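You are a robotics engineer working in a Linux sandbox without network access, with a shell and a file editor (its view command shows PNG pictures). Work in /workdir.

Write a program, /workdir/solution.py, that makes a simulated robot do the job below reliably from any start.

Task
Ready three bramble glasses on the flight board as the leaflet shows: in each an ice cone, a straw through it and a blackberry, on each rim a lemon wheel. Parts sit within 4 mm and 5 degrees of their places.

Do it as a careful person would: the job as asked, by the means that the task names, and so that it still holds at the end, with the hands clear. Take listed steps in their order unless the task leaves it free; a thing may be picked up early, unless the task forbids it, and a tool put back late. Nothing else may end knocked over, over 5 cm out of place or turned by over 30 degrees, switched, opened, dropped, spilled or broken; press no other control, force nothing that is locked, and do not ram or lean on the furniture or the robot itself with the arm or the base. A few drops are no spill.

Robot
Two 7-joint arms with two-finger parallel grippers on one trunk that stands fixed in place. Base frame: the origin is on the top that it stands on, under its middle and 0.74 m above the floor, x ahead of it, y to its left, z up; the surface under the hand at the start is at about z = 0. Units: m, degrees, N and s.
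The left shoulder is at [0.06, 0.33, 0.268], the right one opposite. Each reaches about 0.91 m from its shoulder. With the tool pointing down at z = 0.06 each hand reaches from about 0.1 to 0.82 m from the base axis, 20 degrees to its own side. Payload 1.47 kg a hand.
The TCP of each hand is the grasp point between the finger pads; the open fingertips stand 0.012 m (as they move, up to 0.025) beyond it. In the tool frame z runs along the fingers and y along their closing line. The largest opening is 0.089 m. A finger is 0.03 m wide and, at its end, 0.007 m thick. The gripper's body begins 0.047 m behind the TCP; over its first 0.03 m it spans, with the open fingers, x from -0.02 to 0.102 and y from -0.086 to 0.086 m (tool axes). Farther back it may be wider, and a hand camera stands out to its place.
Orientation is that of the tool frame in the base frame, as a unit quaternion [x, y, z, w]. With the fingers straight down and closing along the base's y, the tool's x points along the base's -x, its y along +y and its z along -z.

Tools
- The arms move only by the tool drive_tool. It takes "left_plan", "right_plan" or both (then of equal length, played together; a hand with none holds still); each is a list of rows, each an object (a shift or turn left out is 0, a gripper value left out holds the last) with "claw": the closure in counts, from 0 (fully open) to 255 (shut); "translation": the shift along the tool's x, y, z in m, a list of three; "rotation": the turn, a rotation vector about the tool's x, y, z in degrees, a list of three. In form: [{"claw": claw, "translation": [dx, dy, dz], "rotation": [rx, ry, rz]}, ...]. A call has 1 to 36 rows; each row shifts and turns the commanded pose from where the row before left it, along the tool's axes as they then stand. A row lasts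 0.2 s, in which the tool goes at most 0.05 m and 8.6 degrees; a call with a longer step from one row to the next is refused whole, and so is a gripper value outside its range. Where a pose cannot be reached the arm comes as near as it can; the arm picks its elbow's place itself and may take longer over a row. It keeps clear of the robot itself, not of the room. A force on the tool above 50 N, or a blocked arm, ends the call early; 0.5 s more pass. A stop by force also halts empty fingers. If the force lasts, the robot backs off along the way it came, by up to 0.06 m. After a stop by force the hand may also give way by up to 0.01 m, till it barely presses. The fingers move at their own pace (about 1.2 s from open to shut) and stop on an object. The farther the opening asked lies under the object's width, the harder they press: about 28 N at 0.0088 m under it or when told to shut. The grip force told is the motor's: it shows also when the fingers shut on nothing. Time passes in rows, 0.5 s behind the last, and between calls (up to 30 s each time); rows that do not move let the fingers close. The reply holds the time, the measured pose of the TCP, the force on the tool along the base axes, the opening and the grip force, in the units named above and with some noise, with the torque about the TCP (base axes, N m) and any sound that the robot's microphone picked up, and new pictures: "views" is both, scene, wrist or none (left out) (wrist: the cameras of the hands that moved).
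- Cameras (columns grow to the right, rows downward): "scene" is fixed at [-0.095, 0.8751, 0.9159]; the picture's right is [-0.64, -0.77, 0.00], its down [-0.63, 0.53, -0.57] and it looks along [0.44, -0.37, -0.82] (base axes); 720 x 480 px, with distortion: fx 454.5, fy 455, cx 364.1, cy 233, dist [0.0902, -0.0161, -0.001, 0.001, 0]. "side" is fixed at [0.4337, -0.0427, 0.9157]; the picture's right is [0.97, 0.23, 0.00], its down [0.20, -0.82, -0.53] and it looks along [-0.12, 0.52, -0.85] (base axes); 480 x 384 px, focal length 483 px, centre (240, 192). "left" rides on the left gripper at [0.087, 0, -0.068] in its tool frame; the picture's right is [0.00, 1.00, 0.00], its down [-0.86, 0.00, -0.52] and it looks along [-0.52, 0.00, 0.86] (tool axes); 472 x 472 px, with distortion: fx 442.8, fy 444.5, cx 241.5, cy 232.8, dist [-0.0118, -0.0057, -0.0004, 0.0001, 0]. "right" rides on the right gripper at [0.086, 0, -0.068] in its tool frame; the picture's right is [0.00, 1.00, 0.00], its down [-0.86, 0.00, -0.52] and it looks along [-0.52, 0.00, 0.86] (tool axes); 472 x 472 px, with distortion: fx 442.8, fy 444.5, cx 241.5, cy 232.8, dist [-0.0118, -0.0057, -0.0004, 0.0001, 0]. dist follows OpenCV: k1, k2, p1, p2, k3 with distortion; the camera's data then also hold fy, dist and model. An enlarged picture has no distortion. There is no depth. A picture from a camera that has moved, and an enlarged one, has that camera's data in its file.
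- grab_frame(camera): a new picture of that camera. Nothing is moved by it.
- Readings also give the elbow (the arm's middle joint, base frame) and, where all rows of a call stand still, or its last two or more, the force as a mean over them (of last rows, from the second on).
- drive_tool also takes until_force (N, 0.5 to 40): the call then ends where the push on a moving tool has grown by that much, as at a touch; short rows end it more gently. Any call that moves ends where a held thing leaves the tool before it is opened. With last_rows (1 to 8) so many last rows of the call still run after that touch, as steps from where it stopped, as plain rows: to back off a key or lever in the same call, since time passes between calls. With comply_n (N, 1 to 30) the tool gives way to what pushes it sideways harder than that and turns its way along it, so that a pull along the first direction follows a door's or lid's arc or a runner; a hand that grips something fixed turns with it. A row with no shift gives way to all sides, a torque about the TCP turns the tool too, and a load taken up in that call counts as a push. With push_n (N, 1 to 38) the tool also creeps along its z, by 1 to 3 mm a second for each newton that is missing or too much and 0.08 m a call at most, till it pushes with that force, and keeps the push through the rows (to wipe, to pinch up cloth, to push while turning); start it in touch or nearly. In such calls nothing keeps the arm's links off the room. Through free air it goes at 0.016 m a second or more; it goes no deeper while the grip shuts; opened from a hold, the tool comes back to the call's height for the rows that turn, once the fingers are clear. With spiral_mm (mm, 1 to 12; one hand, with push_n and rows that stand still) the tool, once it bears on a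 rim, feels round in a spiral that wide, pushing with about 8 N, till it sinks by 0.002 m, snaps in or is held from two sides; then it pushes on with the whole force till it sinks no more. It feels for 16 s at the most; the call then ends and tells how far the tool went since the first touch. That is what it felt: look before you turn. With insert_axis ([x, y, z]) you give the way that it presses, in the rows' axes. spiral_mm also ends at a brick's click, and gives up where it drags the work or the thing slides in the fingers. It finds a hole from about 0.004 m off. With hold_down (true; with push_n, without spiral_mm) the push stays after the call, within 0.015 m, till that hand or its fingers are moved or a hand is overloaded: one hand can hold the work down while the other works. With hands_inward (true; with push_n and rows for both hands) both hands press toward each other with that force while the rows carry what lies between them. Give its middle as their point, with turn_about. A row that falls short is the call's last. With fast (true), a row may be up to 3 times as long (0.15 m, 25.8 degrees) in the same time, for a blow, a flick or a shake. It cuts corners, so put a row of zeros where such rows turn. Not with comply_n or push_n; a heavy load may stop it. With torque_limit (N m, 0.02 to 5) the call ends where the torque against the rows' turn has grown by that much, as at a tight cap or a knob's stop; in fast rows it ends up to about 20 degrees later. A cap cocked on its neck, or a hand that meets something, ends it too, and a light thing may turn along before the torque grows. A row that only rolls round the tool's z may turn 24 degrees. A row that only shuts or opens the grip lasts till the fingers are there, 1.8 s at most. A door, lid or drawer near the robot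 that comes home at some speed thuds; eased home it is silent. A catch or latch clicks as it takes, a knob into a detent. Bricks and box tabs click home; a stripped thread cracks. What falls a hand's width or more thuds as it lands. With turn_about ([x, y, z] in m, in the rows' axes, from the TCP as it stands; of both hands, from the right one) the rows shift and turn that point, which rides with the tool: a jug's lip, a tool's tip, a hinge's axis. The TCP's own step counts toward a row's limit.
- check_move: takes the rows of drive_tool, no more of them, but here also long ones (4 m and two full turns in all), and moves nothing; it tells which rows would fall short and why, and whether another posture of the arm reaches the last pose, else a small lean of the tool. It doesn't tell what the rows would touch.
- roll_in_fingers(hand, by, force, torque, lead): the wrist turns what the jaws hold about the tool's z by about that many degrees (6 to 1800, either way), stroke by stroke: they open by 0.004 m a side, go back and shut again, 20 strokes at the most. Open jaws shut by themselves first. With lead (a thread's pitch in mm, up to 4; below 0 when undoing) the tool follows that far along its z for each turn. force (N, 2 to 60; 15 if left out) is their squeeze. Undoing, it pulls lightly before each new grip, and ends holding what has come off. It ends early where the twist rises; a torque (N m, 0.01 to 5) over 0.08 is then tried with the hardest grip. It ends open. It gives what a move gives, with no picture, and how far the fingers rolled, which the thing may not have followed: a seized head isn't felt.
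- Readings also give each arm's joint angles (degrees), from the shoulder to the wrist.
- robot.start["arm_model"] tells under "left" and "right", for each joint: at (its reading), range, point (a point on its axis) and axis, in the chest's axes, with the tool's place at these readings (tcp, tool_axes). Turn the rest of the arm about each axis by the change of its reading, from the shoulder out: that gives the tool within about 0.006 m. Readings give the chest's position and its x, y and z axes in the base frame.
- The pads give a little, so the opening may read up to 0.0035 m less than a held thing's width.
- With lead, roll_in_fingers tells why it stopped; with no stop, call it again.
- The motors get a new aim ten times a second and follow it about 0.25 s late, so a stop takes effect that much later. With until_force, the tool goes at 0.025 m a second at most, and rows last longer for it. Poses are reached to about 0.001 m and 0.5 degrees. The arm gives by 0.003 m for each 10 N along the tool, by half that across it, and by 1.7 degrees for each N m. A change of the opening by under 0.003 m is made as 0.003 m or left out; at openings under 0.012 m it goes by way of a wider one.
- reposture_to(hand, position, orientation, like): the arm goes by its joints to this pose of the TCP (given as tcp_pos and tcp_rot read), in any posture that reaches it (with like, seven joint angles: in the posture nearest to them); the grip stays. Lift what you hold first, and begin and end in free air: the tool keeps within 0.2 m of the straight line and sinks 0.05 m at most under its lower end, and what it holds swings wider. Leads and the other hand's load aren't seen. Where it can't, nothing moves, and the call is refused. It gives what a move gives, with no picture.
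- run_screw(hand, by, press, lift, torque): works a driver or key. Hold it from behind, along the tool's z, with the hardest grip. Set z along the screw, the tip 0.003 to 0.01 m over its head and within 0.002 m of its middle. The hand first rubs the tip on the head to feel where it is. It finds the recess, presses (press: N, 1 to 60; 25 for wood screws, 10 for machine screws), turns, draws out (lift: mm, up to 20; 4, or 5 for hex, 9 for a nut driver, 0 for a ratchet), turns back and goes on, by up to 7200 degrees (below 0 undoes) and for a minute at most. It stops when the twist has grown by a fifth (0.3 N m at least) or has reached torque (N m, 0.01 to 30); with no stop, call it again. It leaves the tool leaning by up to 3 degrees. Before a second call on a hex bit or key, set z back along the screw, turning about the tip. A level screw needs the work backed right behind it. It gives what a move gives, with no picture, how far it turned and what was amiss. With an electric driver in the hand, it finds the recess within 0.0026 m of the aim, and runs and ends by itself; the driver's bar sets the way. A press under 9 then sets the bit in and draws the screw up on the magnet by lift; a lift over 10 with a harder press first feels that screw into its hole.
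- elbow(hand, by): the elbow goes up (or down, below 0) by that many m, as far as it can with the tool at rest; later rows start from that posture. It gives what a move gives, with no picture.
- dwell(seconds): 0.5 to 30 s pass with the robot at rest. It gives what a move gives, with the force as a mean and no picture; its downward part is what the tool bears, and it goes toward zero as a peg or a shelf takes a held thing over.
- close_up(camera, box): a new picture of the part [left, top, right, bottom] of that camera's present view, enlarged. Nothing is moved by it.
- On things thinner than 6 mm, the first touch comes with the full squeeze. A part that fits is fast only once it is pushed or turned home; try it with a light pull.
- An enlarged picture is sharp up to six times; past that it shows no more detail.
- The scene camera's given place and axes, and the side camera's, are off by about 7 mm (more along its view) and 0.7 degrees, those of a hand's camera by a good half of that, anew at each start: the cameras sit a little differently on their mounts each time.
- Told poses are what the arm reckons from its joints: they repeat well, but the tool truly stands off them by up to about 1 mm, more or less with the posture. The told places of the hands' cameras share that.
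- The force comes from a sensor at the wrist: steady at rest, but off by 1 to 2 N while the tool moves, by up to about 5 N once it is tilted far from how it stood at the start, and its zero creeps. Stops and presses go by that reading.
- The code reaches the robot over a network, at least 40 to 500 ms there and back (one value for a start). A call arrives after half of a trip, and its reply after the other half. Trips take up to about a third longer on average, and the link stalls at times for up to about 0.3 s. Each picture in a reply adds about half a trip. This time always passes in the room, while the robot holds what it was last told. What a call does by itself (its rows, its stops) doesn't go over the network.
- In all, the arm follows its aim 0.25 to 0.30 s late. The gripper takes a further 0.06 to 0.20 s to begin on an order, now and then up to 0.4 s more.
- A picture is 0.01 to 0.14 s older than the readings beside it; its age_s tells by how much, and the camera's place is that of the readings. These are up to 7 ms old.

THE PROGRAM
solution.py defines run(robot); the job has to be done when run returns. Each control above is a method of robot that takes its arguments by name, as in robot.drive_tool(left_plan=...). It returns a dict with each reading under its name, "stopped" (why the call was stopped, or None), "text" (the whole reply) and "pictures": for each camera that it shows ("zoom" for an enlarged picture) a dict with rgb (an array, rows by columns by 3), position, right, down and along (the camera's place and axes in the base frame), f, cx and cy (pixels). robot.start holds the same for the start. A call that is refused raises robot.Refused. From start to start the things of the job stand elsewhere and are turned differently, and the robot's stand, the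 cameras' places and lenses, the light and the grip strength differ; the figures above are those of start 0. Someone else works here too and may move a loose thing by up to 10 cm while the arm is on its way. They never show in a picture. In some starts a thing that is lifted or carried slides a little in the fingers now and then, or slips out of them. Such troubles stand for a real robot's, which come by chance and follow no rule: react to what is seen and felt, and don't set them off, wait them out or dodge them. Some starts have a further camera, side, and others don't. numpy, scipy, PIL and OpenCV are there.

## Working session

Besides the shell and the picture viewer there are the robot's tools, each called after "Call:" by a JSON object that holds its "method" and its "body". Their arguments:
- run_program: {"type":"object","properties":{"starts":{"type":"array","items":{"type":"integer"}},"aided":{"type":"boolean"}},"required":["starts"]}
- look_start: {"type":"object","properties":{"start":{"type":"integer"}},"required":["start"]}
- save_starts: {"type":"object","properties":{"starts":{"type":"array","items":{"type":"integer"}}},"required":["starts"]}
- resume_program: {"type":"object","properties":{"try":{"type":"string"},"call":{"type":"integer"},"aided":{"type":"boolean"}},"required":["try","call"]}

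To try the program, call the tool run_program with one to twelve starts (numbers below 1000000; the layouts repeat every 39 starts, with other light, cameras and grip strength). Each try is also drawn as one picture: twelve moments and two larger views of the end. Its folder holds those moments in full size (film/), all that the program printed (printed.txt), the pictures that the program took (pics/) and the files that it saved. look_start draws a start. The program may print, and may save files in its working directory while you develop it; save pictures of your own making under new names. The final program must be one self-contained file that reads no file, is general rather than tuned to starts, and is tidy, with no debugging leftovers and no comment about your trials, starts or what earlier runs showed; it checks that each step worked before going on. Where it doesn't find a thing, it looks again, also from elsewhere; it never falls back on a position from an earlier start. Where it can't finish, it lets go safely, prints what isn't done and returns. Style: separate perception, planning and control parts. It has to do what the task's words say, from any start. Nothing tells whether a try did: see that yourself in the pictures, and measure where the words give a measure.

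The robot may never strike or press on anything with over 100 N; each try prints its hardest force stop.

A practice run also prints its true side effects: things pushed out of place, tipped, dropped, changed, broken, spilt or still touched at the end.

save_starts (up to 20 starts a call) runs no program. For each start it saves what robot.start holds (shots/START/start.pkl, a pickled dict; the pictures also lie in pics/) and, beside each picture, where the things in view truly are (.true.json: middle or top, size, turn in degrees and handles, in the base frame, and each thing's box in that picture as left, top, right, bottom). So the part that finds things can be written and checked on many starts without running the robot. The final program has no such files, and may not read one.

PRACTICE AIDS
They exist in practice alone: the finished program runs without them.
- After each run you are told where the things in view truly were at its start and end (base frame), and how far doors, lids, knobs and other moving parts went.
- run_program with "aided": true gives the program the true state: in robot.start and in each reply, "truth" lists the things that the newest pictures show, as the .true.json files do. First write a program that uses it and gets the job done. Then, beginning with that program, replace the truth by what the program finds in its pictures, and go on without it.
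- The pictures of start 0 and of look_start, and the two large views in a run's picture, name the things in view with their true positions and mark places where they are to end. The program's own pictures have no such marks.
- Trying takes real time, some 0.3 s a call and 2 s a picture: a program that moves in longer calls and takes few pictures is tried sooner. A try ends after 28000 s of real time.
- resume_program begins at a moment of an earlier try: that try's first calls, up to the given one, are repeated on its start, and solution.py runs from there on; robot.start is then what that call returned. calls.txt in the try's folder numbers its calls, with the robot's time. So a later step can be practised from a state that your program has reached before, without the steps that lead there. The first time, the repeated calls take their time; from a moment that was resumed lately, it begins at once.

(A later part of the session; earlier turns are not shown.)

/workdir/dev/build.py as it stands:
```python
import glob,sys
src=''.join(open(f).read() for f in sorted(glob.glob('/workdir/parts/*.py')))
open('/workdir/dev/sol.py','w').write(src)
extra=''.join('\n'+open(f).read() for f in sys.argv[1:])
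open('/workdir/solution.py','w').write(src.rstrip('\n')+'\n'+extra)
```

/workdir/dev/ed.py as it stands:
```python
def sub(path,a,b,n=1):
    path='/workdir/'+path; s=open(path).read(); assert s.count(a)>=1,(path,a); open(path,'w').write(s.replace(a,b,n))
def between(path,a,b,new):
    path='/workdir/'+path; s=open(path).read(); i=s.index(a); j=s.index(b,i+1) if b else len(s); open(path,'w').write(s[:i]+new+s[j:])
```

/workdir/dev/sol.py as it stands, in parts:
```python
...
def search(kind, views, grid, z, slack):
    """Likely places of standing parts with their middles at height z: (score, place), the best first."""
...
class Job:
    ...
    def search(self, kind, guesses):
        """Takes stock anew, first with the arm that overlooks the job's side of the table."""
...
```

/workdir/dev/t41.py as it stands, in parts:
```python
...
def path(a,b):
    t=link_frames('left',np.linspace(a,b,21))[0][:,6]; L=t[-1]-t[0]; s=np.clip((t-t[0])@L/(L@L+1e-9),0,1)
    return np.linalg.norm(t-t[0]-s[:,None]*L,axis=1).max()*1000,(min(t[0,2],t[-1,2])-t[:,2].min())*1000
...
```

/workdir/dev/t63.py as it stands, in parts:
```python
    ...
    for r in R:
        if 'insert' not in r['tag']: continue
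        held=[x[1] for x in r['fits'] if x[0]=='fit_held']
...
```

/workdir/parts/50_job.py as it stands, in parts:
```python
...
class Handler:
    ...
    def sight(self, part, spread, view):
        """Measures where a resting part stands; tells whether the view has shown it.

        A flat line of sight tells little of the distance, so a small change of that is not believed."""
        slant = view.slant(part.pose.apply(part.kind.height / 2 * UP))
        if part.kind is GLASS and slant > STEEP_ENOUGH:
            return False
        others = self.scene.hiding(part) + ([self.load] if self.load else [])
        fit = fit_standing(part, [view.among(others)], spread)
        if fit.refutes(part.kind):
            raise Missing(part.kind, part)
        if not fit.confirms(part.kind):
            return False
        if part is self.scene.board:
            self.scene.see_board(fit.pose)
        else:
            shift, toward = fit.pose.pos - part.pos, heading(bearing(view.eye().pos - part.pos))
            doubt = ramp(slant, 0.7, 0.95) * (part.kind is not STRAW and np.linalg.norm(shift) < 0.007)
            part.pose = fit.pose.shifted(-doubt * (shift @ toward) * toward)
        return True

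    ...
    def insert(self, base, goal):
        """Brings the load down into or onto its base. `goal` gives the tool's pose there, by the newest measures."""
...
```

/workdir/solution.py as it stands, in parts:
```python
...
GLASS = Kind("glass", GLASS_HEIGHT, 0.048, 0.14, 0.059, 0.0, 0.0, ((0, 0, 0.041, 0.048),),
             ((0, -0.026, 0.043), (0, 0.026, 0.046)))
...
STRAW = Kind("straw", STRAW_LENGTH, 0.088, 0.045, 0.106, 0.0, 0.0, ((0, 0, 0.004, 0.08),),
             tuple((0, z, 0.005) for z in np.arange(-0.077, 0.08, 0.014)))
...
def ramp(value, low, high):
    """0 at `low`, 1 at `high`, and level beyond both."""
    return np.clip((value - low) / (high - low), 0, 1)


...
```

```bash
cd /workdir && sed -i "s/        if 'insert' not in r\['tag'\]: continue/        if not isinstance(r,dict) or 'insert' not in r['tag']: continue/" dev/t63.py && python3 dev/t63.py; sed -n '/^ 770/,/^ 800/p' runs/095_start134/log.txt | cut -c1-170 | head -30; grep -n "^ 7[789][0-9] " runs/095_start134/log.txt | cut -c1-170 | head -24
```

```text
('blackberry', 1) 8 along: fit rms 0.6 max 1.1 | prior rms 0.5 max 0.7 || across fit 0.6 prior 0.4  q 0.63
('blackberry', 2) 8 along: fit rms 0.5 max 0.8 | prior rms 0.7 max 1.1 || across fit 0.6 prior 0.6  q 0.59
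('blackberry', 3) 5 along: fit rms 0.2 max 0.4 | prior rms 0.4 max 0.6 || across fit 0.6 prior 0.5  q 0.62
('blackberry', 4) 5 along: fit rms 0.3 max 0.5 | prior rms 0.2 max 0.4 || across fit 0.8 prior 0.6  q 0.59
('blackberry', 5) 1 along: fit rms 0.5 max 0.5 | prior rms 0.1 max 0.1 || across fit 0.2 prior 0.3  q 0.72
('blackberry', 6) 122 along: fit rms 0.6 max 2.1 | prior rms 0.5 max 1.6 || across fit 0.6 prior 0.6  q 0.73
('blackberry', 8) 147 along: fit rms 1.2 max 4.3 | prior rms 0.7 max 3.2 || across fit 0.6 prior 0.6  q 0.61
('blackberry', 10) 6 along: fit rms 0.8 max 1.6 | prior rms 0.8 max 1.2 || across fit 0.5 prior 0.5  q 0.69
('ice cone', 2) 13 along: fit rms 0.7 max 1.6 | prior rms 0.4 max 0.8 || across fit 0.5 prior 0.5  q 0.65
('ice cone', 3) 8 along: fit rms 0.7 max 1.2 | prior rms 2.1 max 5.8 || across fit 0.5 prior 1.1  q 0.64
('ice cone', 4) 157 along: fit rms 0.7 max 2.4 | prior rms 0.6 max 2.0 || across fit 0.7 prior 0.5  q 0.62
('ice cone', 5) 18 along: fit rms 0.5 max 1.4 | prior rms 0.6 max 1.2 || across fit 0.5 prior 0.4  q 0.66
('ice cone', 6) 23 along: fit rms 0.8 max 2.0 | prior rms 0.8 max 2.4 || across fit 0.8 prior 0.8  q 0.64
('ice cone', 7) 120 along: fit rms 0.6 max 1.6 | prior rms 0.7 max 2.3 || across fit 0.6 prior 0.7  q 0.67
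('ice cone', 9) 11 along: fit rms 0.6 max 1.1 | prior rms 0.4 max 0.9 || across fit 0.4 prior 0.5  q 0.70
('lemon wheel', 0) 2 along: fit rms 0.9 max 1.0 | prior rms 0.7 max 1.0 || across fit 1.1 prior 0.8  q 0.53
('lemon wheel', 1) 42 along: fit rms 0.7 max 2.3 | prior rms 0.6 max 2.2 || across fit 0.6 prior 0.5  q 0.56
('lemon wheel', 2) 21 along: fit rms 0.5 max 0.9 | prior rms 0.5 max 1.1 || across fit 0.6 prior 0.5  q 0.65
('lemon wheel', 3) 34 along: fit rms 0.5 max 1.0 | prior rms 0.5 max 0.9 || across fit 0.4 prior 0.6  q 0.63
('lemon wheel', 6) 121 along: fit rms 0.6 max 1.8 | prior rms 0.5 max 1.4 || across fit 0.8 prior 0.6  q 0.74
('lemon wheel', 7) 63 along: fit rms 0.6 max 1.2 | prior rms 0.6 max 1.5 || across fit 0.7 prior 0.7  q 0.70
('lemon wheel', 8) 71 along: fit rms 0.6 max 1.7 | prior rms 0.6 max 1.8 || across fit 0.7 prior 0.8  q 0.71
('lemon wheel', 9) 13 along: fit rms 0.6 max 1.2 | prior rms 0.4 max 1.1 || across fit 0.5 prior 0.4  q 0.70
('lemon wheel', 10) 1 along: fit rms 1.2 max 1.2 | prior rms 0.1 max 0.1 || across fit 0.2 prior 0.1  q 0.68
311: 771   v148 sight_load held blackberry q 0.61 sh 0.85 moved [ 0.1 -0.   0.1] tilt 0.0 ERR [0.3 0.2 0.7] tilt 0 yaw -0
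312: 774   travel cost 5.2 put
313: 775   v149 sight_load held blackberry q 0.61 sh 0.46 moved [ 0.  -0.  -0.3] tilt 15.1 ERR [-0.1 -0.3 -0.9] tilt 15 yaw -0
314: 775   v149 insert standing glass q 0.50 sh 0.39 moved [ 0.2 -1.3  0. ] tilt 0.0 ERR [ 0.  -1.6  0. ] tilt 0
315: 779   v150 sight_load held blackberry q 0.71 sh 0.28 moved [-0.2  0.   0.8] tilt 14.9 ERR [-0.5 -0.1  0.8] tilt 15 yaw 0
316: 783   feel True [-0.2 -0.7  3. ] [-0.4  0.8  1.2] lean 45
317: 785   v151 sight_load held blackberry q 0.63 sh 0.51 moved [ 0.1 -0.  -0.4] tilt 14.7 ERR [-0.6  0.2  0.2] tilt 15 yaw -1
318: 785   v151 insert standing glass q 0.47 sh 0.39 moved [-0.6 -1.9  0. ] tilt 0.0 ERR [-0.4 -2.7  0. ] tilt 0
319: 789   v152 sight_load held blackberry q 0.66 sh 0.26 moved [-0.1  0.   0.4] tilt 15.1 ERR [-0.2  0.6  0.8] tilt 15 yaw 0
320: 793   feel True [0.6 0.5 5.4] [-0.6  0.8  0.2] lean 45
321: 795   v153 sight_load held blackberry q 0.67 sh 0.50 moved [ 0.1 -0.  -0.2] tilt 14.9 ERR [ 0.2 -0.3  0.1] tilt 15 yaw -0
322: 795   v153 insert standing glass q 0.48 sh 0.38 moved [-0.1 -1.5  0. ] tilt 0.0 ERR [-0.3 -3.1  0. ] tilt 0
323: 799   v154 sight_load held blackberry q 0.71 sh 0.26 moved [-0.1  0.   0.3] tilt 15.0 ERR [-0.3 -0.1  0.7] tilt 15 yaw -0
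```

```bash
cd /workdir && sed -n 1,100p parts/26_scene.py
```

```text
# ======================================================================================
# Perception: what is believed about the scene
# ======================================================================================

class Station:
    """One seat of the board, with the parts that have been put there."""

    def __init__(self, board, index):
        self.board, self.index, self.parts = board, index, {}

    @property
    def seat(self):
        return self.board.pose.apply([self.index * SEAT_PITCH, 0, 0])

    def awaits(self, kind):
        """Whether a part of this kind is still to be placed or checked, has its support, and supports nothing."""
        return (not (kind in self.parts and self.parts[kind].checked) and all(k in self.parts for k in RESTS_ON[kind])
                and not any(kind in RESTS_ON[k] for k in self.parts))

    def base(self, kind):
        """The part that receives one of this kind."""
        return self.board if kind is GLASS else self.parts[CONE if kind is STRAW else GLASS]

    def receivers(self, kind):
        """What the fingers may come close to when they work on a part of this kind here."""
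        return [self.parts.get(GLASS), self.parts.get(CONE) if kind in (STRAW, BERRY) else None]

    def axis(self, kind):
        """A point on the axis round which a part of this kind is placed."""
        return self.seat if kind is GLASS else self.base(kind).pos


class Scene:
    """What is believed about the room and the job's things."""
    FARTHEST_MOVE = 0.1     # of a loose thing, by someone else

    def __init__(self):
        self.room = Room()
        self.board = None
        self.surveyed = None    # the board's pose as it was measured along with a camera's errors
        self.direction = 0.0    # the leaflet's long axis, from the board's; the board looks the same from both ends
        self.stations = []
        self.stock = []         # the parts that are not on the board
        self.empty_places = []  # where a part was believed to be, and was not
        self.strayed = []       # parts that are being looked for, and may stand anywhere near where they were

    def set_board(self, board):
        self.board = board
        self.stations = sorted((Station(board, index) for index in (-1, 0, 1)),
                               key=lambda station: level_distance(station.seat, SHOULDER["left"]))

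    def see_board(self, pose):
        """The survey of the board is more exact than a passing look, as long as the board stays where it was.

        If it was moved, what stands on it has gone along."""
        first = self.surveyed
        stayed = level_distance(pose.pos, first.pos) < 0.004 and abs(wrap(pose.yaw - first.yaw)) < 0.025
        change = (first if stayed else pose) @ self.board.pose.inverse()
        for part in self.placed() + [self.board]:
            part.pose = change @ part.pose

    @property
    def yaw(self):
        return self.board.pose.yaw + self.direction

    def target(self, kind, station):
        """Where a part of this kind is wanted now.

        A falling berry wedges the cone aside, and can be let down but not raised: till it is in, the cone leads."""
        axis = station.axis(kind)
        if kind is CONE and BERRY not in station.parts:
            axis = axis + cone_lead(self.yaw)
        elif kind is GLASS:
            axis = axis - GLASS_LAG * heading(self.yaw + BERRY.bearing)
        return Target(kind, axis, self.yaw)

    def misfit(self, part, station):
        """How far a placed part is from its place, as a shift and as an angle."""
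        place = self.target(part.kind, station).poses()[0]
        turn = abs(wrap(part.pose.yaw - place.yaw, np.pi)) if part.kind is WHEEL else 0.0
        return part.pos - place.pos, max(part.pose.tilt, turn)

    def placed(self, kind=None):
        return [part for station in self.stations for part in station.parts.values() if kind in (None, part.kind)]

    def stocked(self, kind):
        return [part for part in self.stock if part.kind is kind]

    def hiding(self, part):
        """The placed parts that can hide this one. A glass's wall bends the light too much for what is inside it."""
        return [other for other in self.placed()
                if other is not part and (other.kind is not GLASS or part.kind in (BOARD, CONE, BERRY))]

    def forget(self, part):
        """The part is no longer where it was; nor is what rested on it."""
        self.stock = [other for other in self.stock if other is not part]
        for station in self.stations:
            if station.parts.get(part.kind) is part:
```

```bash
cd /workdir && python3 - <<'EOF'
import re,glob,numpy as np
from collections import defaultdict
D=defaultdict(list)
for f in sorted(glob.glob('runs/0[7-9]*_start*/log.txt')):
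    run=f.split('/')[1]
    if int(run[:3])<72: continue
    held=''
    for l in open(f):
        m=re.search(r'sight_load held (.+?) q',l)
        if m: held=m[1]
        m=re.search(r'v(\d+) (insert|approach|shift_cone) standing glass q ([-\d.]+) sh ([\d.]+) moved \[(.*?)\].*ERR \[(.*?)\]',l)
        if not m: continue
        mv,e=(np.array([float(x) for x in m[i].split()]) for i in (5,6))
        if np.linalg.norm(mv)>7: continue
        D[m[2],held if m[2]=='insert' else '',min(int(float(m[4])*10),7)].append((np.linalg.norm(e),np.linalg.norm(e-mv),float(m[3])))
for k in sorted(D):
    a=np.array(D[k]); print(k,len(a),'fit',np.percentile(a[:,0],[50,90,100]).round(1),'prior',np.percentile(a[:,1],[50,90,100]).round(1),'q',np.median(a[:,2]))
EOF
```

```text
('approach', '', 6) 2 fit [0.7 0.9 1. ] prior [0.8 0.8 0.8] q 0.595
('approach', '', 7) 364 fit [0.6 1.3 2.8] prior [0.6 1.3 2.8] q 0.65
('insert', 'blackberry', 1) 36 fit [0.8 1.4 1.7] prior [0.7 1.1 1.6] q 0.59
('insert', 'blackberry', 2) 3 fit [0.4 1.3 1.6] prior [0.9 1.1 1.1] q 0.71
('insert', 'blackberry', 3) 15 fit [1.7 3.5 4.3] prior [0.7 2.2 3.2] q 0.48
('insert', 'blackberry', 4) 52 fit [0.7 1.8 4.4] prior [0.6 1.1 1.7] q 0.72
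('insert', 'blackberry', 5) 78 fit [0.7 1.3 2.1] prior [0.6 1.3 1.8] q 0.73
('insert', 'blackberry', 6) 8 fit [0.6 1.1 1.2] prior [0.8 1.2 1.3] q 0.595
('insert', 'blackberry', 7) 26 fit [0.7 1.2 1.8] prior [0.6 0.9 1.1] q 0.64
('insert', 'ice cone', 4) 46 fit [0.8 1.4 1.6] prior [0.9 1.5 2.2] q 0.67
('insert', 'ice cone', 5) 128 fit [0.7 1.5 2.2] prior [0.9 1.6 3.5] q 0.66
('insert', 'ice cone', 6) 110 fit [0.9 1.6 2.4] prior [0.8 1.3 2.1] q 0.64
('insert', 'ice cone', 7) 66 fit [0.9 1.5 2.7] prior [0.8 1.6 6.4] q 0.63
('insert', 'lemon wheel', 1) 1 fit [1.3 1.3 1.3] prior [1. 1. 1.] q 0.73
('insert', 'lemon wheel', 2) 37 fit [0.6 1.2 1.6] prior [0.6 1.5 2.4] q 0.72
('insert', 'lemon wheel', 3) 83 fit [0.7 1.5 2.4] prior [0.7 1.5 2.8] q 0.7
('insert', 'lemon wheel', 4) 9 fit [0.6 0.9 1.3] prior [0.5 0.9 1.1] q 0.69
('insert', 'lemon wheel', 5) 121 fit [0.7 1.5 2.8] prior [0.6 1.3 2. ] q 0.74
('insert', 'lemon wheel', 6) 4 fit [0.9 1.7 2. ] prior [0.6 0.9 0.9] q 0.76
('insert', 'lemon wheel', 7) 113 fit [0.7 1.1 2.2] prior [0.6 1.1 2.2] q 0.61
```

```bash
cd /workdir && python3 - <<'EOF'
import sys; sys.path.insert(0,'dev')
from ed import sub
sub('parts/50_job.py','''        A flat line of sight tells little of the distance, so a small change of that is not believed."""''',
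'''        A flat line of sight tells little of the distance, least of all a rim's; a small change of it is not believed."""''')
sub('parts/50_job.py','''            doubt = ramp(slant, 0.7, 0.95) * (part.kind is not STRAW and np.linalg.norm(shift) < 0.007)
''','''            flatness = ramp(slant, 0.7, 0.8 if part.kind is GLASS else 0.95)
            doubt = flatness * (part.kind is not STRAW and np.linalg.norm(shift) < 0.007)
''')
sub('parts/50_job.py',"least of all a rim's; a small change of it is not believed.","least of all a rim's, so a small change is not believed.")
EOF
python3 dev/build.py && echo "long lines: $(awk 'length>120' solution.py | wc -l)" && python3 -c "import solution" && diff dev/final_096.py solution.py; cp solution.py dev/final_099.py; md5sum solution.py; grep -n "open(\|pickle\|truth\|import " solution.py
```

```text
long lines: 0
2309c2309
<         A flat line of sight tells little of the distance, so a small change of that is not believed."""
---
>         A flat line of sight tells little of the distance, least of all a rim's, so a small change is not believed."""
2323c2323,2324
<             doubt = ramp(slant, 0.7, 0.95) * (part.kind is not STRAW and np.linalg.norm(shift) < 0.007)
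---
>             flatness = ramp(slant, 0.7, 0.8 if part.kind is GLASS else 0.95)
>             doubt = flatness * (part.kind is not STRAW and np.linalg.norm(shift) < 0.007)
ed59bec78556ef40c17a8ebfe21853b7  solution.py
6:import copy
7:from collections import Counter
8:from contextlib import suppress
9:from dataclasses import dataclass, field, replace
10:from functools import cached_property
11:from itertools import product
13:import cv2
14:import numpy as np
15:from scipy import ndimage
16:from scipy.optimize import least_squares
17:from scipy.spatial import ConvexHull
18:from scipy.spatial.transform import Rotation
```

Call:
{"method": "run_program", "body": {"starts": [143,147,148,149,150,151,152,153,154,155,156,157]}}

```text
start 143: the program ran to its end; ended at 1844 s after 1351 calls; force stops 0; side effects: none; picture: runs/099_start143/film.png
truly, at the start (base frame, m): flight board middle [0.208, 0.095, 0.009], turned 119.0 degrees; serving glass middle [0.468, 0.408, 0.048], turned 141.0 degrees; ice cone middle [0.291, -0.201, 0.054], turned -90.0 degrees; purple straw middle [0.293, -0.305, 0.088], turned -121.0 degrees; garnish blackberry middle [0.411, -0.009, 0.013], turned 22.0 degrees; lemon wheel middle [0.394, 0.165, 0.032], turned -3.0 degrees; serving glass middle [0.411, 0.268, 0.048], turned -49.0 degrees; ice cone middle [0.381, -0.201, 0.054], turned -20.0 degrees; purple straw middle [0.332, -0.328, 0.088], turned -121.0 degrees; garnish blackberry middle [0.436, -0.048, 0.013], turned 31.0 degrees; lemon wheel middle [0.392, 0.121, 0.032], turned -3.0 degrees; serving glass middle [0.215, 0.411, 0.048], turned 116.0 degrees; ice cone middle [0.471, -0.202, 0.054], turned 50.0 degrees; purple straw middle [0.371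, -0.352, 0.088], turned -121.0 degrees; garnish blackberry middle [0.46, -0.087, 0.013], turned 40.0 degrees; lemon wheel middle [0.389, 0.076, 0.032], turned -3.0 degrees
truly, at the end (base frame, m): flight board middle [0.209, 0.096, 0.009], turned 119.0 degrees; serving glass middle [0.263, -0.002, 0.059], turned 125.0 degrees; ice cone middle [0.155, 0.192, 0.076], turned -15.0 degrees; purple straw middle [0.155, 0.191, 0.106], turned 15.0 degrees; garnish blackberry middle [0.129, 0.191, 0.087], turned 89.0 degrees; lemon wheel middle [0.19, 0.173, 0.105], turned -26.0 degrees; serving glass middle [0.21, 0.096, 0.059], turned -124.0 degrees; ice cone middle [0.209, 0.094, 0.076], turned 16.0 degrees; purple straw middle [0.208, 0.095, 0.106], turned -3.0 degrees; garnish blackberry middle [0.183, 0.094, 0.086], turned -90.0 degrees; lemon wheel middle [0.297, -0.02, 0.105], turned -27.0 degrees; serving glass middle [0.156, 0.191, 0.059], turned 55.0 degrees; ice cone middle [0.262, -0.001, 0.076], turned 75.0 degrees; purple straw middle [0.261, -0.002, 0.106], turned -77.0 degrees; garnish blackberry middle [0.236, -0.002, 0.087], turned 91.0 degrees; lemon wheel middle [0.244, 0.078, 0.105], turned -26.0 degrees
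All three glasses are ready.

start 147: the program ran to its end; ended at 1491 s after 1270 calls; force stops 0; side effects: none; picture: runs/099_start147/film.png
truly, at the start (base frame, m): flight board middle [0.35, 0.037, 0.009], turned -92.0 degrees; serving glass middle [0.213, 0.047, 0.048], turned 89.0 degrees; ice cone middle [0.291, -0.208, 0.054], turned -95.0 degrees; purple straw middle [0.367, -0.376, 0.088], turned -73.0 degrees; garnish blackberry middle [0.483, 0.006, 0.013], turned -5.0 degrees; lemon wheel middle [0.496, 0.198, 0.032], turned 1.0 degrees; serving glass middle [0.433, 0.388, 0.048], turned -162.0 degrees; ice cone middle [0.381, -0.217, 0.054], turned -25.0 degrees; purple straw middle [0.41, -0.363, 0.088], turned -73.0 degrees; garnish blackberry middle [0.487, -0.04, 0.013], turned 4.0 degrees; lemon wheel middle [0.497, 0.153, 0.032], turned 1.0 degrees; serving glass middle [0.295, 0.329, 0.048], turned -154.0 degrees; ice cone middle [0.47, -0.225, 0.054], turned 45.0 degrees; purple straw middle [0.454, -0.35, 0.088], turned -73.0 degrees; garnish blackberry middle [0.491, -0.086, 0.013], turned 13.0 degrees; lemon wheel middle [0.497, 0.108, 0.032], turned 1.0 degrees
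truly, at the end (base frame, m): flight board middle [0.351, 0.037, 0.009], turned -92.0 degrees; serving glass middle [0.355, 0.145, 0.059], turned 102.0 degrees; ice cone middle [0.355, 0.146, 0.076], turned -44.0 degrees; purple straw middle [0.349, -0.072, 0.106], turned -48.0 degrees; garnish blackberry middle [0.332, 0.158, 0.086], turned 63.0 degrees; lemon wheel middle [0.372, -0.106, 0.105], turned 123.0 degrees; serving glass middle [0.35, -0.073, 0.059], turned 153.0 degrees; ice cone middle [0.352, 0.036, 0.076], turned -45.0 degrees; purple straw middle [0.351, 0.037, 0.106], turned -32.0 degrees; garnish blackberry middle [0.33, 0.05, 0.087], turned 58.0 degrees; lemon wheel middle [0.375, 0.112, 0.105], turned -57.0 degrees; serving glass middle [0.353, 0.036, 0.059], turned 85.0 degrees; ice cone middle [0.35, -0.073, 0.076], turned 12.0 degrees; purple straw middle [0.354, 0.146, 0.106], turned -44.0 degrees; garnish blackberry middle [0.327, -0.059, 0.086], turned 53.0 degrees; lemon wheel middle [0.373, 0.003, 0.105], turned -57.0 degrees
All three glasses are ready.

start 148: the program ran to its end; ended at 1879 s after 1414 calls; force stops 0; side effects: none; picture: runs/099_start148/film.png
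truly, at the start (base frame, m): flight board middle [0.245, 0.023, 0.009], turned 135.0 degrees; serving glass middle [0.216, 0.284, 0.048], turned 4.0 degrees; ice cone middle [0.283, -0.211, 0.054], turned -88.0 degrees; purple straw middle [0.294, -0.314, 0.088], turned -127.0 degrees; garnish blackberry middle [0.473, 0.006, 0.013], turned -17.0 degrees; lemon wheel middle [0.445, 0.209, 0.032], turned 3.0 degrees; serving glass middle [0.433, 0.289, 0.048], turned 179.0 degrees; ice cone middle [0.373, -0.208, 0.054], turned -18.0 degrees; purple straw middle [0.33, -0.342, 0.088], turned -127.0 degrees; garnish blackberry middle [0.468, -0.04, 0.013], turned -8.0 degrees; lemon wheel middle [0.447, 0.164, 0.032], turned 3.0 degrees; serving glass middle [0.321, 0.288, 0.048], turned -89.0 degrees; ice cone middle [0.463, -0.205, 0.054], turned 52.0 degrees; purple straw middle [0.366, -0.369, 0.088], turned -127.0 degrees; garnish blackberry middle [0.462, -0.086, 0.013], turned 1.0 degrees; lemon wheel middle [0.449, 0.119, 0.032], turned 3.0 degrees
truly, at the end (base frame, m): flight board middle [0.245, 0.023, 0.009], turned 135.0 degrees; serving glass middle [0.169, 0.101, 0.059], turned -28.0 degrees; ice cone middle [0.169, 0.101, 0.076], turned -57.0 degrees; purple straw middle [0.168, 0.1, 0.106], turned -14.0 degrees; garnish blackberry middle [0.144, 0.093, 0.085], turned 106.0 degrees; lemon wheel middle [0.361, -0.062, 0.105], turned -11.0 degrees; serving glass middle [0.323, -0.055, 0.059], turned 173.0 degrees; ice cone middle [0.245, 0.023, 0.076], turned -28.0 degrees; purple straw middle [0.244, 0.023, 0.106], turned -46.0 degrees; garnish blackberry middle [0.22, 0.015, 0.085], turned 101.0 degrees; lemon wheel middle [0.284, 0.017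, 0.105], turned -12.0 degrees; serving glass middle [0.246, 0.023, 0.059], turned -136.0 degrees; ice cone middle [0.323, -0.055, 0.076], turned 60.0 degrees; purple straw middle [0.322, -0.056, 0.106], turned -90.0 degrees; garnish blackberry middle [0.297, -0.062, 0.086], turned 107.0 degrees; lemon wheel middle [0.208, 0.094, 0.105], turned -11.0 degrees
All three glasses are ready.

start 149: the program ran to its end; ended at 1761 s after 1361 calls; force stops 0; side effects: none; picture: runs/099_start149/film.png
truly, at the start (base frame, m): flight board middle [0.169, 0.049, 0.009], turned -96.0 degrees; serving glass middle [0.227, 0.325, 0.048], turned -107.0 degrees; ice cone middle [0.291, -0.222, 0.054], turned -86.0 degrees; purple straw middle [0.402, -0.348, 0.088], turned -74.0 degrees; garnish blackberry middle [0.444, -0.007, 0.013], turned -6.0 degrees; lemon wheel middle [0.43, 0.159, 0.032], turned 9.0 degrees; serving glass middle [0.389, 0.261, 0.048], turned 68.0 degrees; ice cone middle [0.381, -0.215, 0.054], turned -16.0 degrees; purple straw middle [0.445, -0.336, 0.088], turned -74.0 degrees; garnish blackberry middle [0.448, -0.053, 0.013], turned 3.0 degrees; lemon wheel middle [0.437, 0.114, 0.032], turned 9.0 degrees; serving glass middle [0.384, 0.41, 0.048], turned -46.0 degrees; ice cone middle [0.471, -0.209, 0.054], turned 54.0 degrees; purple straw middle [0.489, -0.323, 0.088], turned -74.0 degrees; garnish blackberry middle [0.451, -0.099, 0.013], turned 12.0 degrees; lemon wheel middle [0.444, 0.07, 0.032], turned 9.0 degrees
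truly, at the end (base frame, m): flight board middle [0.169, 0.049, 0.009], turned -96.0 degrees; serving glass middle [0.183, 0.159, 0.059], turned -138.0 degrees; ice cone middle [0.183, 0.159, 0.076], turned -21.0 degrees; purple straw middle [0.182, 0.16, 0.106], turned -110.0 degrees; garnish blackberry middle [0.161, 0.175, 0.084], turned 53.0 degrees; lemon wheel middle [0.2, 0.124, 0.105], turned -62.0 degrees; serving glass middle [0.171, 0.049, 0.059], turned 35.0 degrees; ice cone middle [0.171, 0.05, 0.076], turned 42.0 degrees; purple straw middle [0.17, 0.05, 0.106], turned -6.0 degrees; garnish blackberry middle [0.149, 0.064, 0.087], turned 54.0 degrees; lemon wheel middle [0.176, -0.094, 0.105], turned -62.0 degrees; serving glass middle [0.158, -0.06, 0.059], turned -73.0 degrees; ice cone middle [0.158, -0.059, 0.076], turned 11.0 degrees; purple straw middle [0.156, -0.059, 0.106], turned -4.0 degrees; garnish blackberry middle [0.135, -0.045, 0.085], turned 52.0 degrees; lemon wheel middle [0.188, 0.014, 0.105], turned -62.0 degrees
All three glasses are ready.

start 150: the program ran to its end; ended at 2194 s after 1286 calls; force stops 0; side effects: none; picture: runs/099_start150/film.png
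truly, at the start (base frame, m): flight board middle [0.345, 0.003, 0.009], turned -88.0 degrees; serving glass middle [0.165, 0.168, 0.048], turned 103.0 degrees; ice cone middle [0.216, -0.231, 0.054], turned -89.0 degrees; purple straw middle [0.287, -0.353, 0.088], turned -90.0 degrees; garnish blackberry middle [0.466, -0.017, 0.013], turned -6.0 degrees; lemon wheel middle [0.482, 0.147, 0.032], turned -3.0 degrees; serving glass middle [0.335, 0.281, 0.048], turned 76.0 degrees; ice cone middle [0.306, -0.229, 0.054], turned -19.0 degrees; purple straw middle [0.332, -0.353, 0.088], turned -90.0 degrees; garnish blackberry middle [0.469, -0.063, 0.013], turned 3.0 degrees; lemon wheel middle [0.48, 0.102, 0.032], turned -3.0 degrees; serving glass middle [0.297, 0.434, 0.048], turned -72.0 degrees; ice cone middle [0.396, -0.228, 0.054], turned 51.0 degrees; purple straw middle [0.377, -0.353, 0.088], turned -90.0 degrees; garnish blackberry middle [0.472, -0.109, 0.013], turned 12.0 degrees; lemon wheel middle [0.478, 0.057, 0.032], turned -3.0 degrees
truly, at the end (base frame, m): flight board middle [0.345, 0.003, 0.009], turned -88.0 degrees; serving glass middle [0.345, 0.003, 0.059], turned 89.0 degrees; ice cone middle [0.348, -0.109, 0.076], turned -73.0 degrees; purple straw middle [0.349, -0.109, 0.106], turned -58.0 degrees; garnish blackberry middle [0.367, 0.102, 0.086], turned -120.0 degrees; lemon wheel middle [0.325, -0.077, 0.105], turned -54.0 degrees; serving glass middle [0.342, 0.113, 0.059], turned 47.0 degrees; ice cone middle [0.343, 0.113, 0.076], turned 18.0 degrees; purple straw middle [0.344, 0.112, 0.106], turned -58.0 degrees; garnish blackberry middle [0.369, -0.01, 0.086], turned 59.0 degrees; lemon wheel middle [0.319, 0.144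, 0.105], turned -54.0 degrees; serving glass middle [0.347, -0.109, 0.059], turned -130.0 degrees; ice cone middle [0.345, 0.002, 0.076], turned 48.0 degrees; purple straw middle [0.347, 0.002, 0.106], turned -59.0 degrees; garnish blackberry middle [0.372, -0.12, 0.087], turned -118.0 degrees; lemon wheel middle [0.322, 0.034, 0.105], turned -54.0 degrees
All three glasses are ready.

start 151: the program ran to its end; ended at 1541 s after 1182 calls; force stops 0; side effects: none; picture: runs/099_start151/film.png
truly, at the start (base frame, m): flight board middle [0.149, 0.166, 0.009], turned 2.0 degrees; serving glass middle [0.174, 0.021, 0.048], turned 62.0 degrees; ice cone middle [0.144, -0.175, 0.054], turned -87.0 degrees; purple straw middle [0.308, -0.32, 0.088], turned -72.0 degrees; garnish blackberry middle [0.419, 0.061, 0.013], turned 1.0 degrees; lemon wheel middle [0.449, 0.235, 0.032], turned 0.0 degrees; serving glass middle [0.333, 0.319, 0.048], turned 42.0 degrees; ice cone middle [0.234, -0.17, 0.054], turned -17.0 degrees; purple straw middle [0.35, -0.306, 0.088], turned -72.0 degrees; garnish blackberry middle [0.427, 0.016, 0.013], turned 10.0 degrees; lemon wheel middle [0.449, 0.19, 0.032], turned 0.0 degrees; serving glass middle [0.296, 0.459, 0.048], turned 39.0 degrees; ice cone middle [0.323, -0.164, 0.054], turned 53.0 degrees; purple straw middle [0.393, -0.292, 0.088], turned -72.0 degrees; garnish blackberry middle [0.436, -0.029, 0.013], turned 19.0 degrees; lemon wheel middle [0.449, 0.145, 0.032], turned 0.0 degrees
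truly, at the end (base frame, m): flight board middle [0.149, 0.166, 0.009], turned 2.0 degrees; serving glass middle [0.038, 0.16, 0.059], turned -31.0 degrees; ice cone middle [0.038, 0.161, 0.076], turned 169.0 degrees; purple straw middle [0.039, 0.162, 0.106], turned 96.0 degrees; garnish blackberry middle [0.051, 0.184, 0.086], turned -22.0 degrees; lemon wheel middle [0.227, 0.147, 0.105], turned 36.0 degrees; serving glass middle [0.148, 0.165, 0.059], turned 29.0 degrees; ice cone middle [0.148, 0.166, 0.076], turned 109.0 degrees; purple straw middle [0.149, 0.167, 0.106], turned -132.0 degrees; garnish blackberry middle [0.159, 0.19, 0.087], turned 153.0 degrees; lemon wheel middle [0.117, 0.141, 0.105], turned 37.0 degrees; serving glass middle [0.258, 0.17, 0.059], turned -49.0 degrees; ice cone middle [0.259, 0.17, 0.076], turned 109.0 degrees; purple straw middle [0.259, 0.171, 0.106], turned 34.0 degrees; garnish blackberry middle [0.27, 0.193, 0.086], turned -26.0 degrees; lemon wheel middle [0.007, 0.137, 0.105], turned 36.0 degrees
All three glasses are ready.

start 152: the program ran to its end; ended at 1584 s after 1271 calls; force stops 0; side effects: none; picture: runs/099_start152/film.png
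truly, at the start (base frame, m): flight board middle [0.215, 0.204, 0.009], turned -91.0 degrees; serving glass middle [0.06, 0.441, 0.048], turned 162.0 degrees; ice cone middle [0.237, -0.058, 0.054], turned -93.0 degrees; purple straw middle [0.252, -0.194, 0.088], turned -105.0 degrees; garnish blackberry middle [0.41, 0.136, 0.013], turned -10.0 degrees; lemon wheel middle [0.363, 0.294, 0.032], turned 20.0 degrees; serving glass middle [0.382, 0.401, 0.048], turned -103.0 degrees; ice cone middle [0.327, -0.062, 0.054], turned -23.0 degrees; purple straw middle [0.295, -0.206, 0.088], turned -105.0 degrees; garnish blackberry middle [0.41, 0.09, 0.013], turned -1.0 degrees; lemon wheel middle [0.379, 0.252, 0.032], turned 20.0 degrees; serving glass middle [0.378, 0.574, 0.048], turned 130.0 degrees; ice cone middle [0.416, -0.066, 0.054], turned 47.0 degrees; purple straw middle [0.339, -0.218, 0.088], turned -105.0 degrees; garnish blackberry middle [0.41, 0.044, 0.013], turned 8.0 degrees; lemon wheel middle [0.394, 0.21, 0.032], turned 20.0 degrees
truly, at the end (base frame, m): flight board middle [0.215, 0.204, 0.009], turned -90.0 degrees; serving glass middle [0.215, 0.204, 0.059], turned -1.0 degrees; ice cone middle [0.217, 0.315, 0.076], turned 75.0 degrees; purple straw middle [0.216, 0.315, 0.106], turned -105.0 degrees; garnish blackberry middle [0.194, 0.328, 0.086], turned -122.0 degrees; lemon wheel middle [0.239, 0.282, 0.105], turned 124.0 degrees; serving glass middle [0.217, 0.314, 0.059], turned -179.0 degrees; ice cone middle [0.215, 0.204, 0.076], turned 46.0 degrees; purple straw middle [0.214, 0.204, 0.106], turned -75.0 degrees; garnish blackberry middle [0.191, 0.216, 0.085], turned 56.0 degrees; lemon wheel middle [0.237, 0.172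, 0.105], turned -56.0 degrees; serving glass middle [0.214, 0.094, 0.059], turned 85.0 degrees; ice cone middle [0.214, 0.094, 0.076], turned 17.0 degrees; purple straw middle [0.213, 0.095, 0.106], turned -106.0 degrees; garnish blackberry middle [0.191, 0.107, 0.087], turned -118.0 degrees; lemon wheel middle [0.236, 0.062, 0.105], turned -56.0 degrees
All three glasses are ready.

start 153: the program ran to its end; ended at 1884 s after 1432 calls; force stops 0; side effects: none; picture: runs/099_start153/film.png
truly, at the start (base frame, m): flight board middle [0.195, 0.576, 0.009], turned 35.0 degrees; serving glass middle [0.102, 0.783, 0.048], turned 102.0 degrees; ice cone middle [0.285, 0.271, 0.054], turned -88.0 degrees; purple straw middle [0.22, 0.141, 0.088], turned -87.0 degrees; garnish blackberry middle [0.462, 0.474, 0.013], turned -13.0 degrees; lemon wheel middle [0.472, 0.665, 0.032], turned -15.0 degrees; serving glass middle [0.399, 0.826, 0.048], turned -29.0 degrees; ice cone middle [0.375, 0.274, 0.054], turned -18.0 degrees; purple straw middle [0.265, 0.143, 0.088], turned -87.0 degrees; garnish blackberry middle [0.46, 0.428, 0.013], turned -4.0 degrees; lemon wheel middle [0.46, 0.622, 0.032], turned -15.0 degrees; serving glass middle [0.269, 0.849, 0.048], turned -150.0 degrees; ice cone middle [0.465, 0.277, 0.054], turned 52.0 degrees; purple straw middle [0.31, 0.145, 0.088], turned -87.0 degrees; garnish blackberry middle [0.458, 0.382, 0.013], turned 5.0 degrees; lemon wheel middle [0.449, 0.578, 0.032], turned -15.0 degrees
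truly, at the end (base frame, m): flight board middle [0.195, 0.576, 0.009], turned 35.0 degrees; serving glass middle [0.105, 0.513, 0.059], turned -13.0 degrees; ice cone middle [0.105, 0.513, 0.076], turned -8.0 degrees; purple straw middle [0.105, 0.511, 0.106], turned -8.0 degrees; garnish blackberry middle [0.11, 0.486, 0.087], turned 11.0 degrees; lemon wheel middle [0.298, 0.675, 0.105], turned -110.0 degrees; serving glass middle [0.285, 0.638, 0.059], turned 8.0 degrees; ice cone middle [0.195, 0.575, 0.076], turned 22.0 degrees; purple straw middle [0.195, 0.575, 0.106], turned -22.0 degrees; garnish blackberry middle [0.198, 0.55, 0.087], turned 4.0 degrees; lemon wheel middle [0.208, 0.613, 0.105], turned 70.0 degrees; serving glass middle [0.194, 0.576, 0.059], turned -101.0 degrees; ice cone middle [0.285, 0.638, 0.076], turned 111.0 degrees; purple straw middle [0.286, 0.637, 0.106], turned -22.0 degrees; garnish blackberry middle [0.288, 0.612, 0.087], turned 5.0 degrees; lemon wheel middle [0.118, 0.55, 0.105], turned 70.0 degrees
All three glasses are ready.

start 154: the program ran to its end; ended at 1526 s after 1250 calls; force stops 0; side effects: none; picture: runs/099_start154/film.png
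truly, at the start (base frame, m): flight board middle [0.258, 0.045, 0.009], turned -91.0 degrees; serving glass middle [0.221, 0.295, 0.048], turned -101.0 degrees; ice cone middle [0.228, -0.213, 0.054], turned -92.0 degrees; purple straw middle [0.366, -0.342, 0.088], turned -94.0 degrees; garnish blackberry middle [0.405, 0.042, 0.013], turned 8.0 degrees; lemon wheel middle [0.431, 0.222, 0.032], turned -20.0 degrees; serving glass middle [0.538, 0.364, 0.048], turned 93.0 degrees; ice cone middle [0.318, -0.216, 0.054], turned -22.0 degrees; purple straw middle [0.411, -0.345, 0.088], turned -94.0 degrees; garnish blackberry middle [0.419, -0.001, 0.013], turned 17.0 degrees; lemon wheel middle [0.416, 0.18, 0.032], turned -20.0 degrees; serving glass middle [0.354, 0.398, 0.048], turned -27.0 degrees; ice cone middle [0.408, -0.219, 0.054], turned 48.0 degrees; purple straw middle [0.456, -0.348, 0.088], turned -94.0 degrees; garnish blackberry middle [0.434, -0.045, 0.013], turned 26.0 degrees; lemon wheel middle [0.401, 0.138, 0.032], turned -20.0 degrees
truly, at the end (base frame, m): flight board middle [0.258, 0.045, 0.009], turned -91.0 degrees; serving glass middle [0.262, 0.155, 0.059], turned -148.0 degrees; ice cone middle [0.261, 0.155, 0.076], turned -45.0 degrees; purple straw middle [0.26, 0.155, 0.106], turned -127.0 degrees; garnish blackberry middle [0.239, 0.169, 0.086], turned 66.0 degrees; lemon wheel middle [0.277, -0.097, 0.105], turned -57.0 degrees; serving glass middle [0.257, -0.065, 0.059], turned 47.0 degrees; ice cone middle [0.26, 0.046, 0.076], turned 15.0 degrees; purple straw middle [0.259, 0.045, 0.106], turned -37.0 degrees; garnish blackberry middle [0.236, 0.057, 0.085], turned 58.0 degrees; lemon wheel middle [0.281, 0.011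, 0.105], turned -57.0 degrees; serving glass middle [0.26, 0.044, 0.059], turned -89.0 degrees; ice cone middle [0.256, -0.064, 0.076], turned 15.0 degrees; purple straw middle [0.255, -0.063, 0.106], turned -51.0 degrees; garnish blackberry middle [0.233, -0.052, 0.086], turned 58.0 degrees; lemon wheel middle [0.283, 0.122, 0.105], turned -57.0 degrees
All three glasses are ready.

start 155: the program ran to its end; ended at 1552 s after 1129 calls; force stops 0; side effects: none; picture: runs/099_start155/film.png
truly, at the start (base frame, m): flight board middle [0.303, 0.162, 0.009], turned 90.0 degrees; serving glass middle [0.12, 0.449, 0.048], turned 144.0 degrees; ice cone middle [0.241, -0.082, 0.054], turned -90.0 degrees; purple straw middle [0.293, -0.221, 0.088], turned -65.0 degrees; garnish blackberry middle [0.414, 0.11, 0.013], turned -4.0 degrees; lemon wheel middle [0.423, 0.315, 0.032], turned 18.0 degrees; serving glass middle [0.104, 0.175, 0.048], turned 65.0 degrees; ice cone middle [0.331, -0.082, 0.054], turned -20.0 degrees; purple straw middle [0.334, -0.202, 0.088], turned -65.0 degrees; garnish blackberry middle [0.419, 0.065, 0.013], turned 5.0 degrees; lemon wheel middle [0.437, 0.272, 0.032], turned 18.0 degrees; serving glass middle [0.41, 0.461, 0.048], turned 19.0 degrees; ice cone middle [0.421, -0.083, 0.054], turned 50.0 degrees; purple straw middle [0.375, -0.183, 0.088], turned -65.0 degrees; garnish blackberry middle [0.423, 0.019, 0.013], turned 14.0 degrees; lemon wheel middle [0.45, 0.229, 0.032], turned 18.0 degrees
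truly, at the end (base frame, m): flight board middle [0.303, 0.162, 0.009], turned 90.0 degrees; serving glass middle [0.305, 0.052, 0.059], turned 43.0 degrees; ice cone middle [0.304, 0.16, 0.076], turned -74.0 degrees; purple straw middle [0.303, 0.052, 0.106], turned -51.0 degrees; garnish blackberry middle [0.281, 0.284, 0.085], turned 61.0 degrees; lemon wheel middle [0.326, 0.239, 0.105], turned -55.0 degrees; serving glass middle [0.305, 0.161, 0.059], turned 162.0 degrees; ice cone middle [0.304, 0.272, 0.076], turned 46.0 degrees; purple straw middle [0.303, 0.161, 0.106], turned -31.0 degrees; garnish blackberry middle [0.28, 0.173, 0.085], turned -119.0 degrees; lemon wheel middle [0.327, 0.02, 0.105], turned -56.0 degrees; serving glass middle [0.304, 0.272, 0.059], turned -7.0 degrees; ice cone middle [0.304, 0.052, 0.076], turned 47.0 degrees; purple straw middle [0.303, 0.273, 0.106], turned -21.0 degrees; garnish blackberry middle [0.281, 0.065, 0.087], turned -124.0 degrees; lemon wheel middle [0.327, 0.129, 0.105], turned -55.0 degrees
All three glasses are ready.

start 156: the program ran to its end; ended at 1978 s after 1430 calls; force stops 0; side effects: none; picture: runs/099_start156/film.png
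truly, at the start (base frame, m): flight board middle [0.223, 0.578, 0.009], turned 133.0 degrees; serving glass middle [0.193, 0.843, 0.048], turned 82.0 degrees; ice cone middle [0.28, 0.293, 0.054], turned -88.0 degrees; purple straw middle [0.425, 0.192, 0.088], turned -90.0 degrees; garnish blackberry middle [0.459, 0.494, 0.013], turned -10.0 degrees; lemon wheel middle [0.443, 0.65, 0.032], turned 27.0 degrees; serving glass middle [0.465, 0.779, 0.048], turned 56.0 degrees; ice cone middle [0.37, 0.295, 0.054], turned -18.0 degrees; purple straw middle [0.47, 0.192, 0.088], turned -90.0 degrees; garnish blackberry middle [0.459, 0.448, 0.013], turned -1.0 degrees; lemon wheel middle [0.464, 0.61, 0.032], turned 27.0 degrees; serving glass middle [0.328, 0.805, 0.048], turned -157.0 degrees; ice cone middle [0.46, 0.298, 0.054], turned 52.0 degrees; purple straw middle [0.515, 0.192, 0.088], turned -90.0 degrees; garnish blackberry middle [0.459, 0.402, 0.013], turned 8.0 degrees; lemon wheel middle [0.484, 0.57, 0.032], turned 27.0 degrees
truly, at the end (base frame, m): flight board middle [0.223, 0.578, 0.009], turned 133.0 degrees; serving glass middle [0.223, 0.578, 0.059], turned 67.0 degrees; ice cone middle [0.299, 0.498, 0.076], turned -92.0 degrees; purple straw middle [0.297, 0.498, 0.106], turned -32.0 degrees; garnish blackberry middle [0.273, 0.491, 0.086], turned 99.0 degrees; lemon wheel middle [0.261, 0.569, 0.105], turned -12.0 degrees; serving glass middle [0.299, 0.497, 0.059], turned 40.0 degrees; ice cone middle [0.222, 0.577, 0.076], turned 29.0 degrees; purple straw middle [0.222, 0.576, 0.106], turned -15.0 degrees; garnish blackberry middle [0.197, 0.57, 0.087], turned -79.0 degrees; lemon wheel middle [0.186, 0.651, 0.105], turned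 -12.0 degrees; serving glass middle [0.148, 0.658, 0.059], turned -156.0 degrees; ice cone middle [0.147, 0.658, 0.076], turned 120.0 degrees; purple straw middle [0.146, 0.657, 0.106], turned -17.0 degrees; garnish blackberry middle [0.122, 0.65, 0.086], turned 103.0 degrees; lemon wheel middle [0.337, 0.49, 0.105], turned -12.0 degrees
All three glasses are ready.

start 157: the program ran to its end; ended at 2008 s after 1182 calls; force stops 0; side effects: none; picture: runs/099_start157/film.png
truly, at the start (base frame, m): flight board middle [0.258, 0.394, 0.009], turned -96.0 degrees; serving glass middle [0.085, 0.576, 0.048], turned -146.0 degrees; ice cone middle [0.231, 0.142, 0.054], turned -97.0 degrees; purple straw middle [0.242, -0.007, 0.088], turned -101.0 degrees; garnish blackberry middle [0.405, 0.357, 0.013], turned -4.0 degrees; lemon wheel middle [0.423, 0.543, 0.032], turned -12.0 degrees; serving glass middle [0.232, 0.692, 0.048], turned 21.0 degrees; ice cone middle [0.32, 0.131, 0.054], turned -27.0 degrees; purple straw middle [0.286, -0.015, 0.088], turned -101.0 degrees; garnish blackberry middle [0.41, 0.311, 0.013], turned 5.0 degrees; lemon wheel middle [0.414, 0.499, 0.032], turned -12.0 degrees; serving glass middle [0.487, 0.688, 0.048], turned -118.0 degrees; ice cone middle [0.41, 0.12, 0.054], turned 43.0 degrees; purple straw middle [0.331, -0.024, 0.088], turned -101.0 degrees; garnish blackberry middle [0.416, 0.266, 0.013], turned 14.0 degrees; lemon wheel middle [0.405, 0.455, 0.032], turned -12.0 degrees
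truly, at the end (base frame, m): flight board middle [0.259, 0.393, 0.009], turned -96.0 degrees; serving glass middle [0.248, 0.283, 0.059], turned 81.0 degrees; ice cone middle [0.247, 0.283, 0.076], turned -51.0 degrees; purple straw middle [0.246, 0.283, 0.106], turned -45.0 degrees; garnish blackberry middle [0.237, 0.408, 0.085], turned -124.0 degrees; lemon wheel middle [0.29, 0.468, 0.105], turned -62.0 degrees; serving glass middle [0.259, 0.393, 0.059], turned -60.0 degrees; ice cone middle [0.259, 0.393, 0.076], turned -20.0 degrees; purple straw middle [0.257, 0.393, 0.106], turned -46.0 degrees; garnish blackberry middle [0.226, 0.298, 0.085], turned 51.0 degrees; lemon wheel middle [0.278, 0.358, 0.105], turned -61.0 degrees; serving glass middle [0.27, 0.502, 0.059], turned 176.0 degrees; ice cone middle [0.27, 0.503, 0.076], turned 130.0 degrees; purple straw middle [0.269, 0.503, 0.106], turned -8.0 degrees; garnish blackberry middle [0.248, 0.518, 0.084], turned 53.0 degrees; lemon wheel middle [0.267, 0.248, 0.105], turned -62.0 degrees
All three glasses are ready.
```

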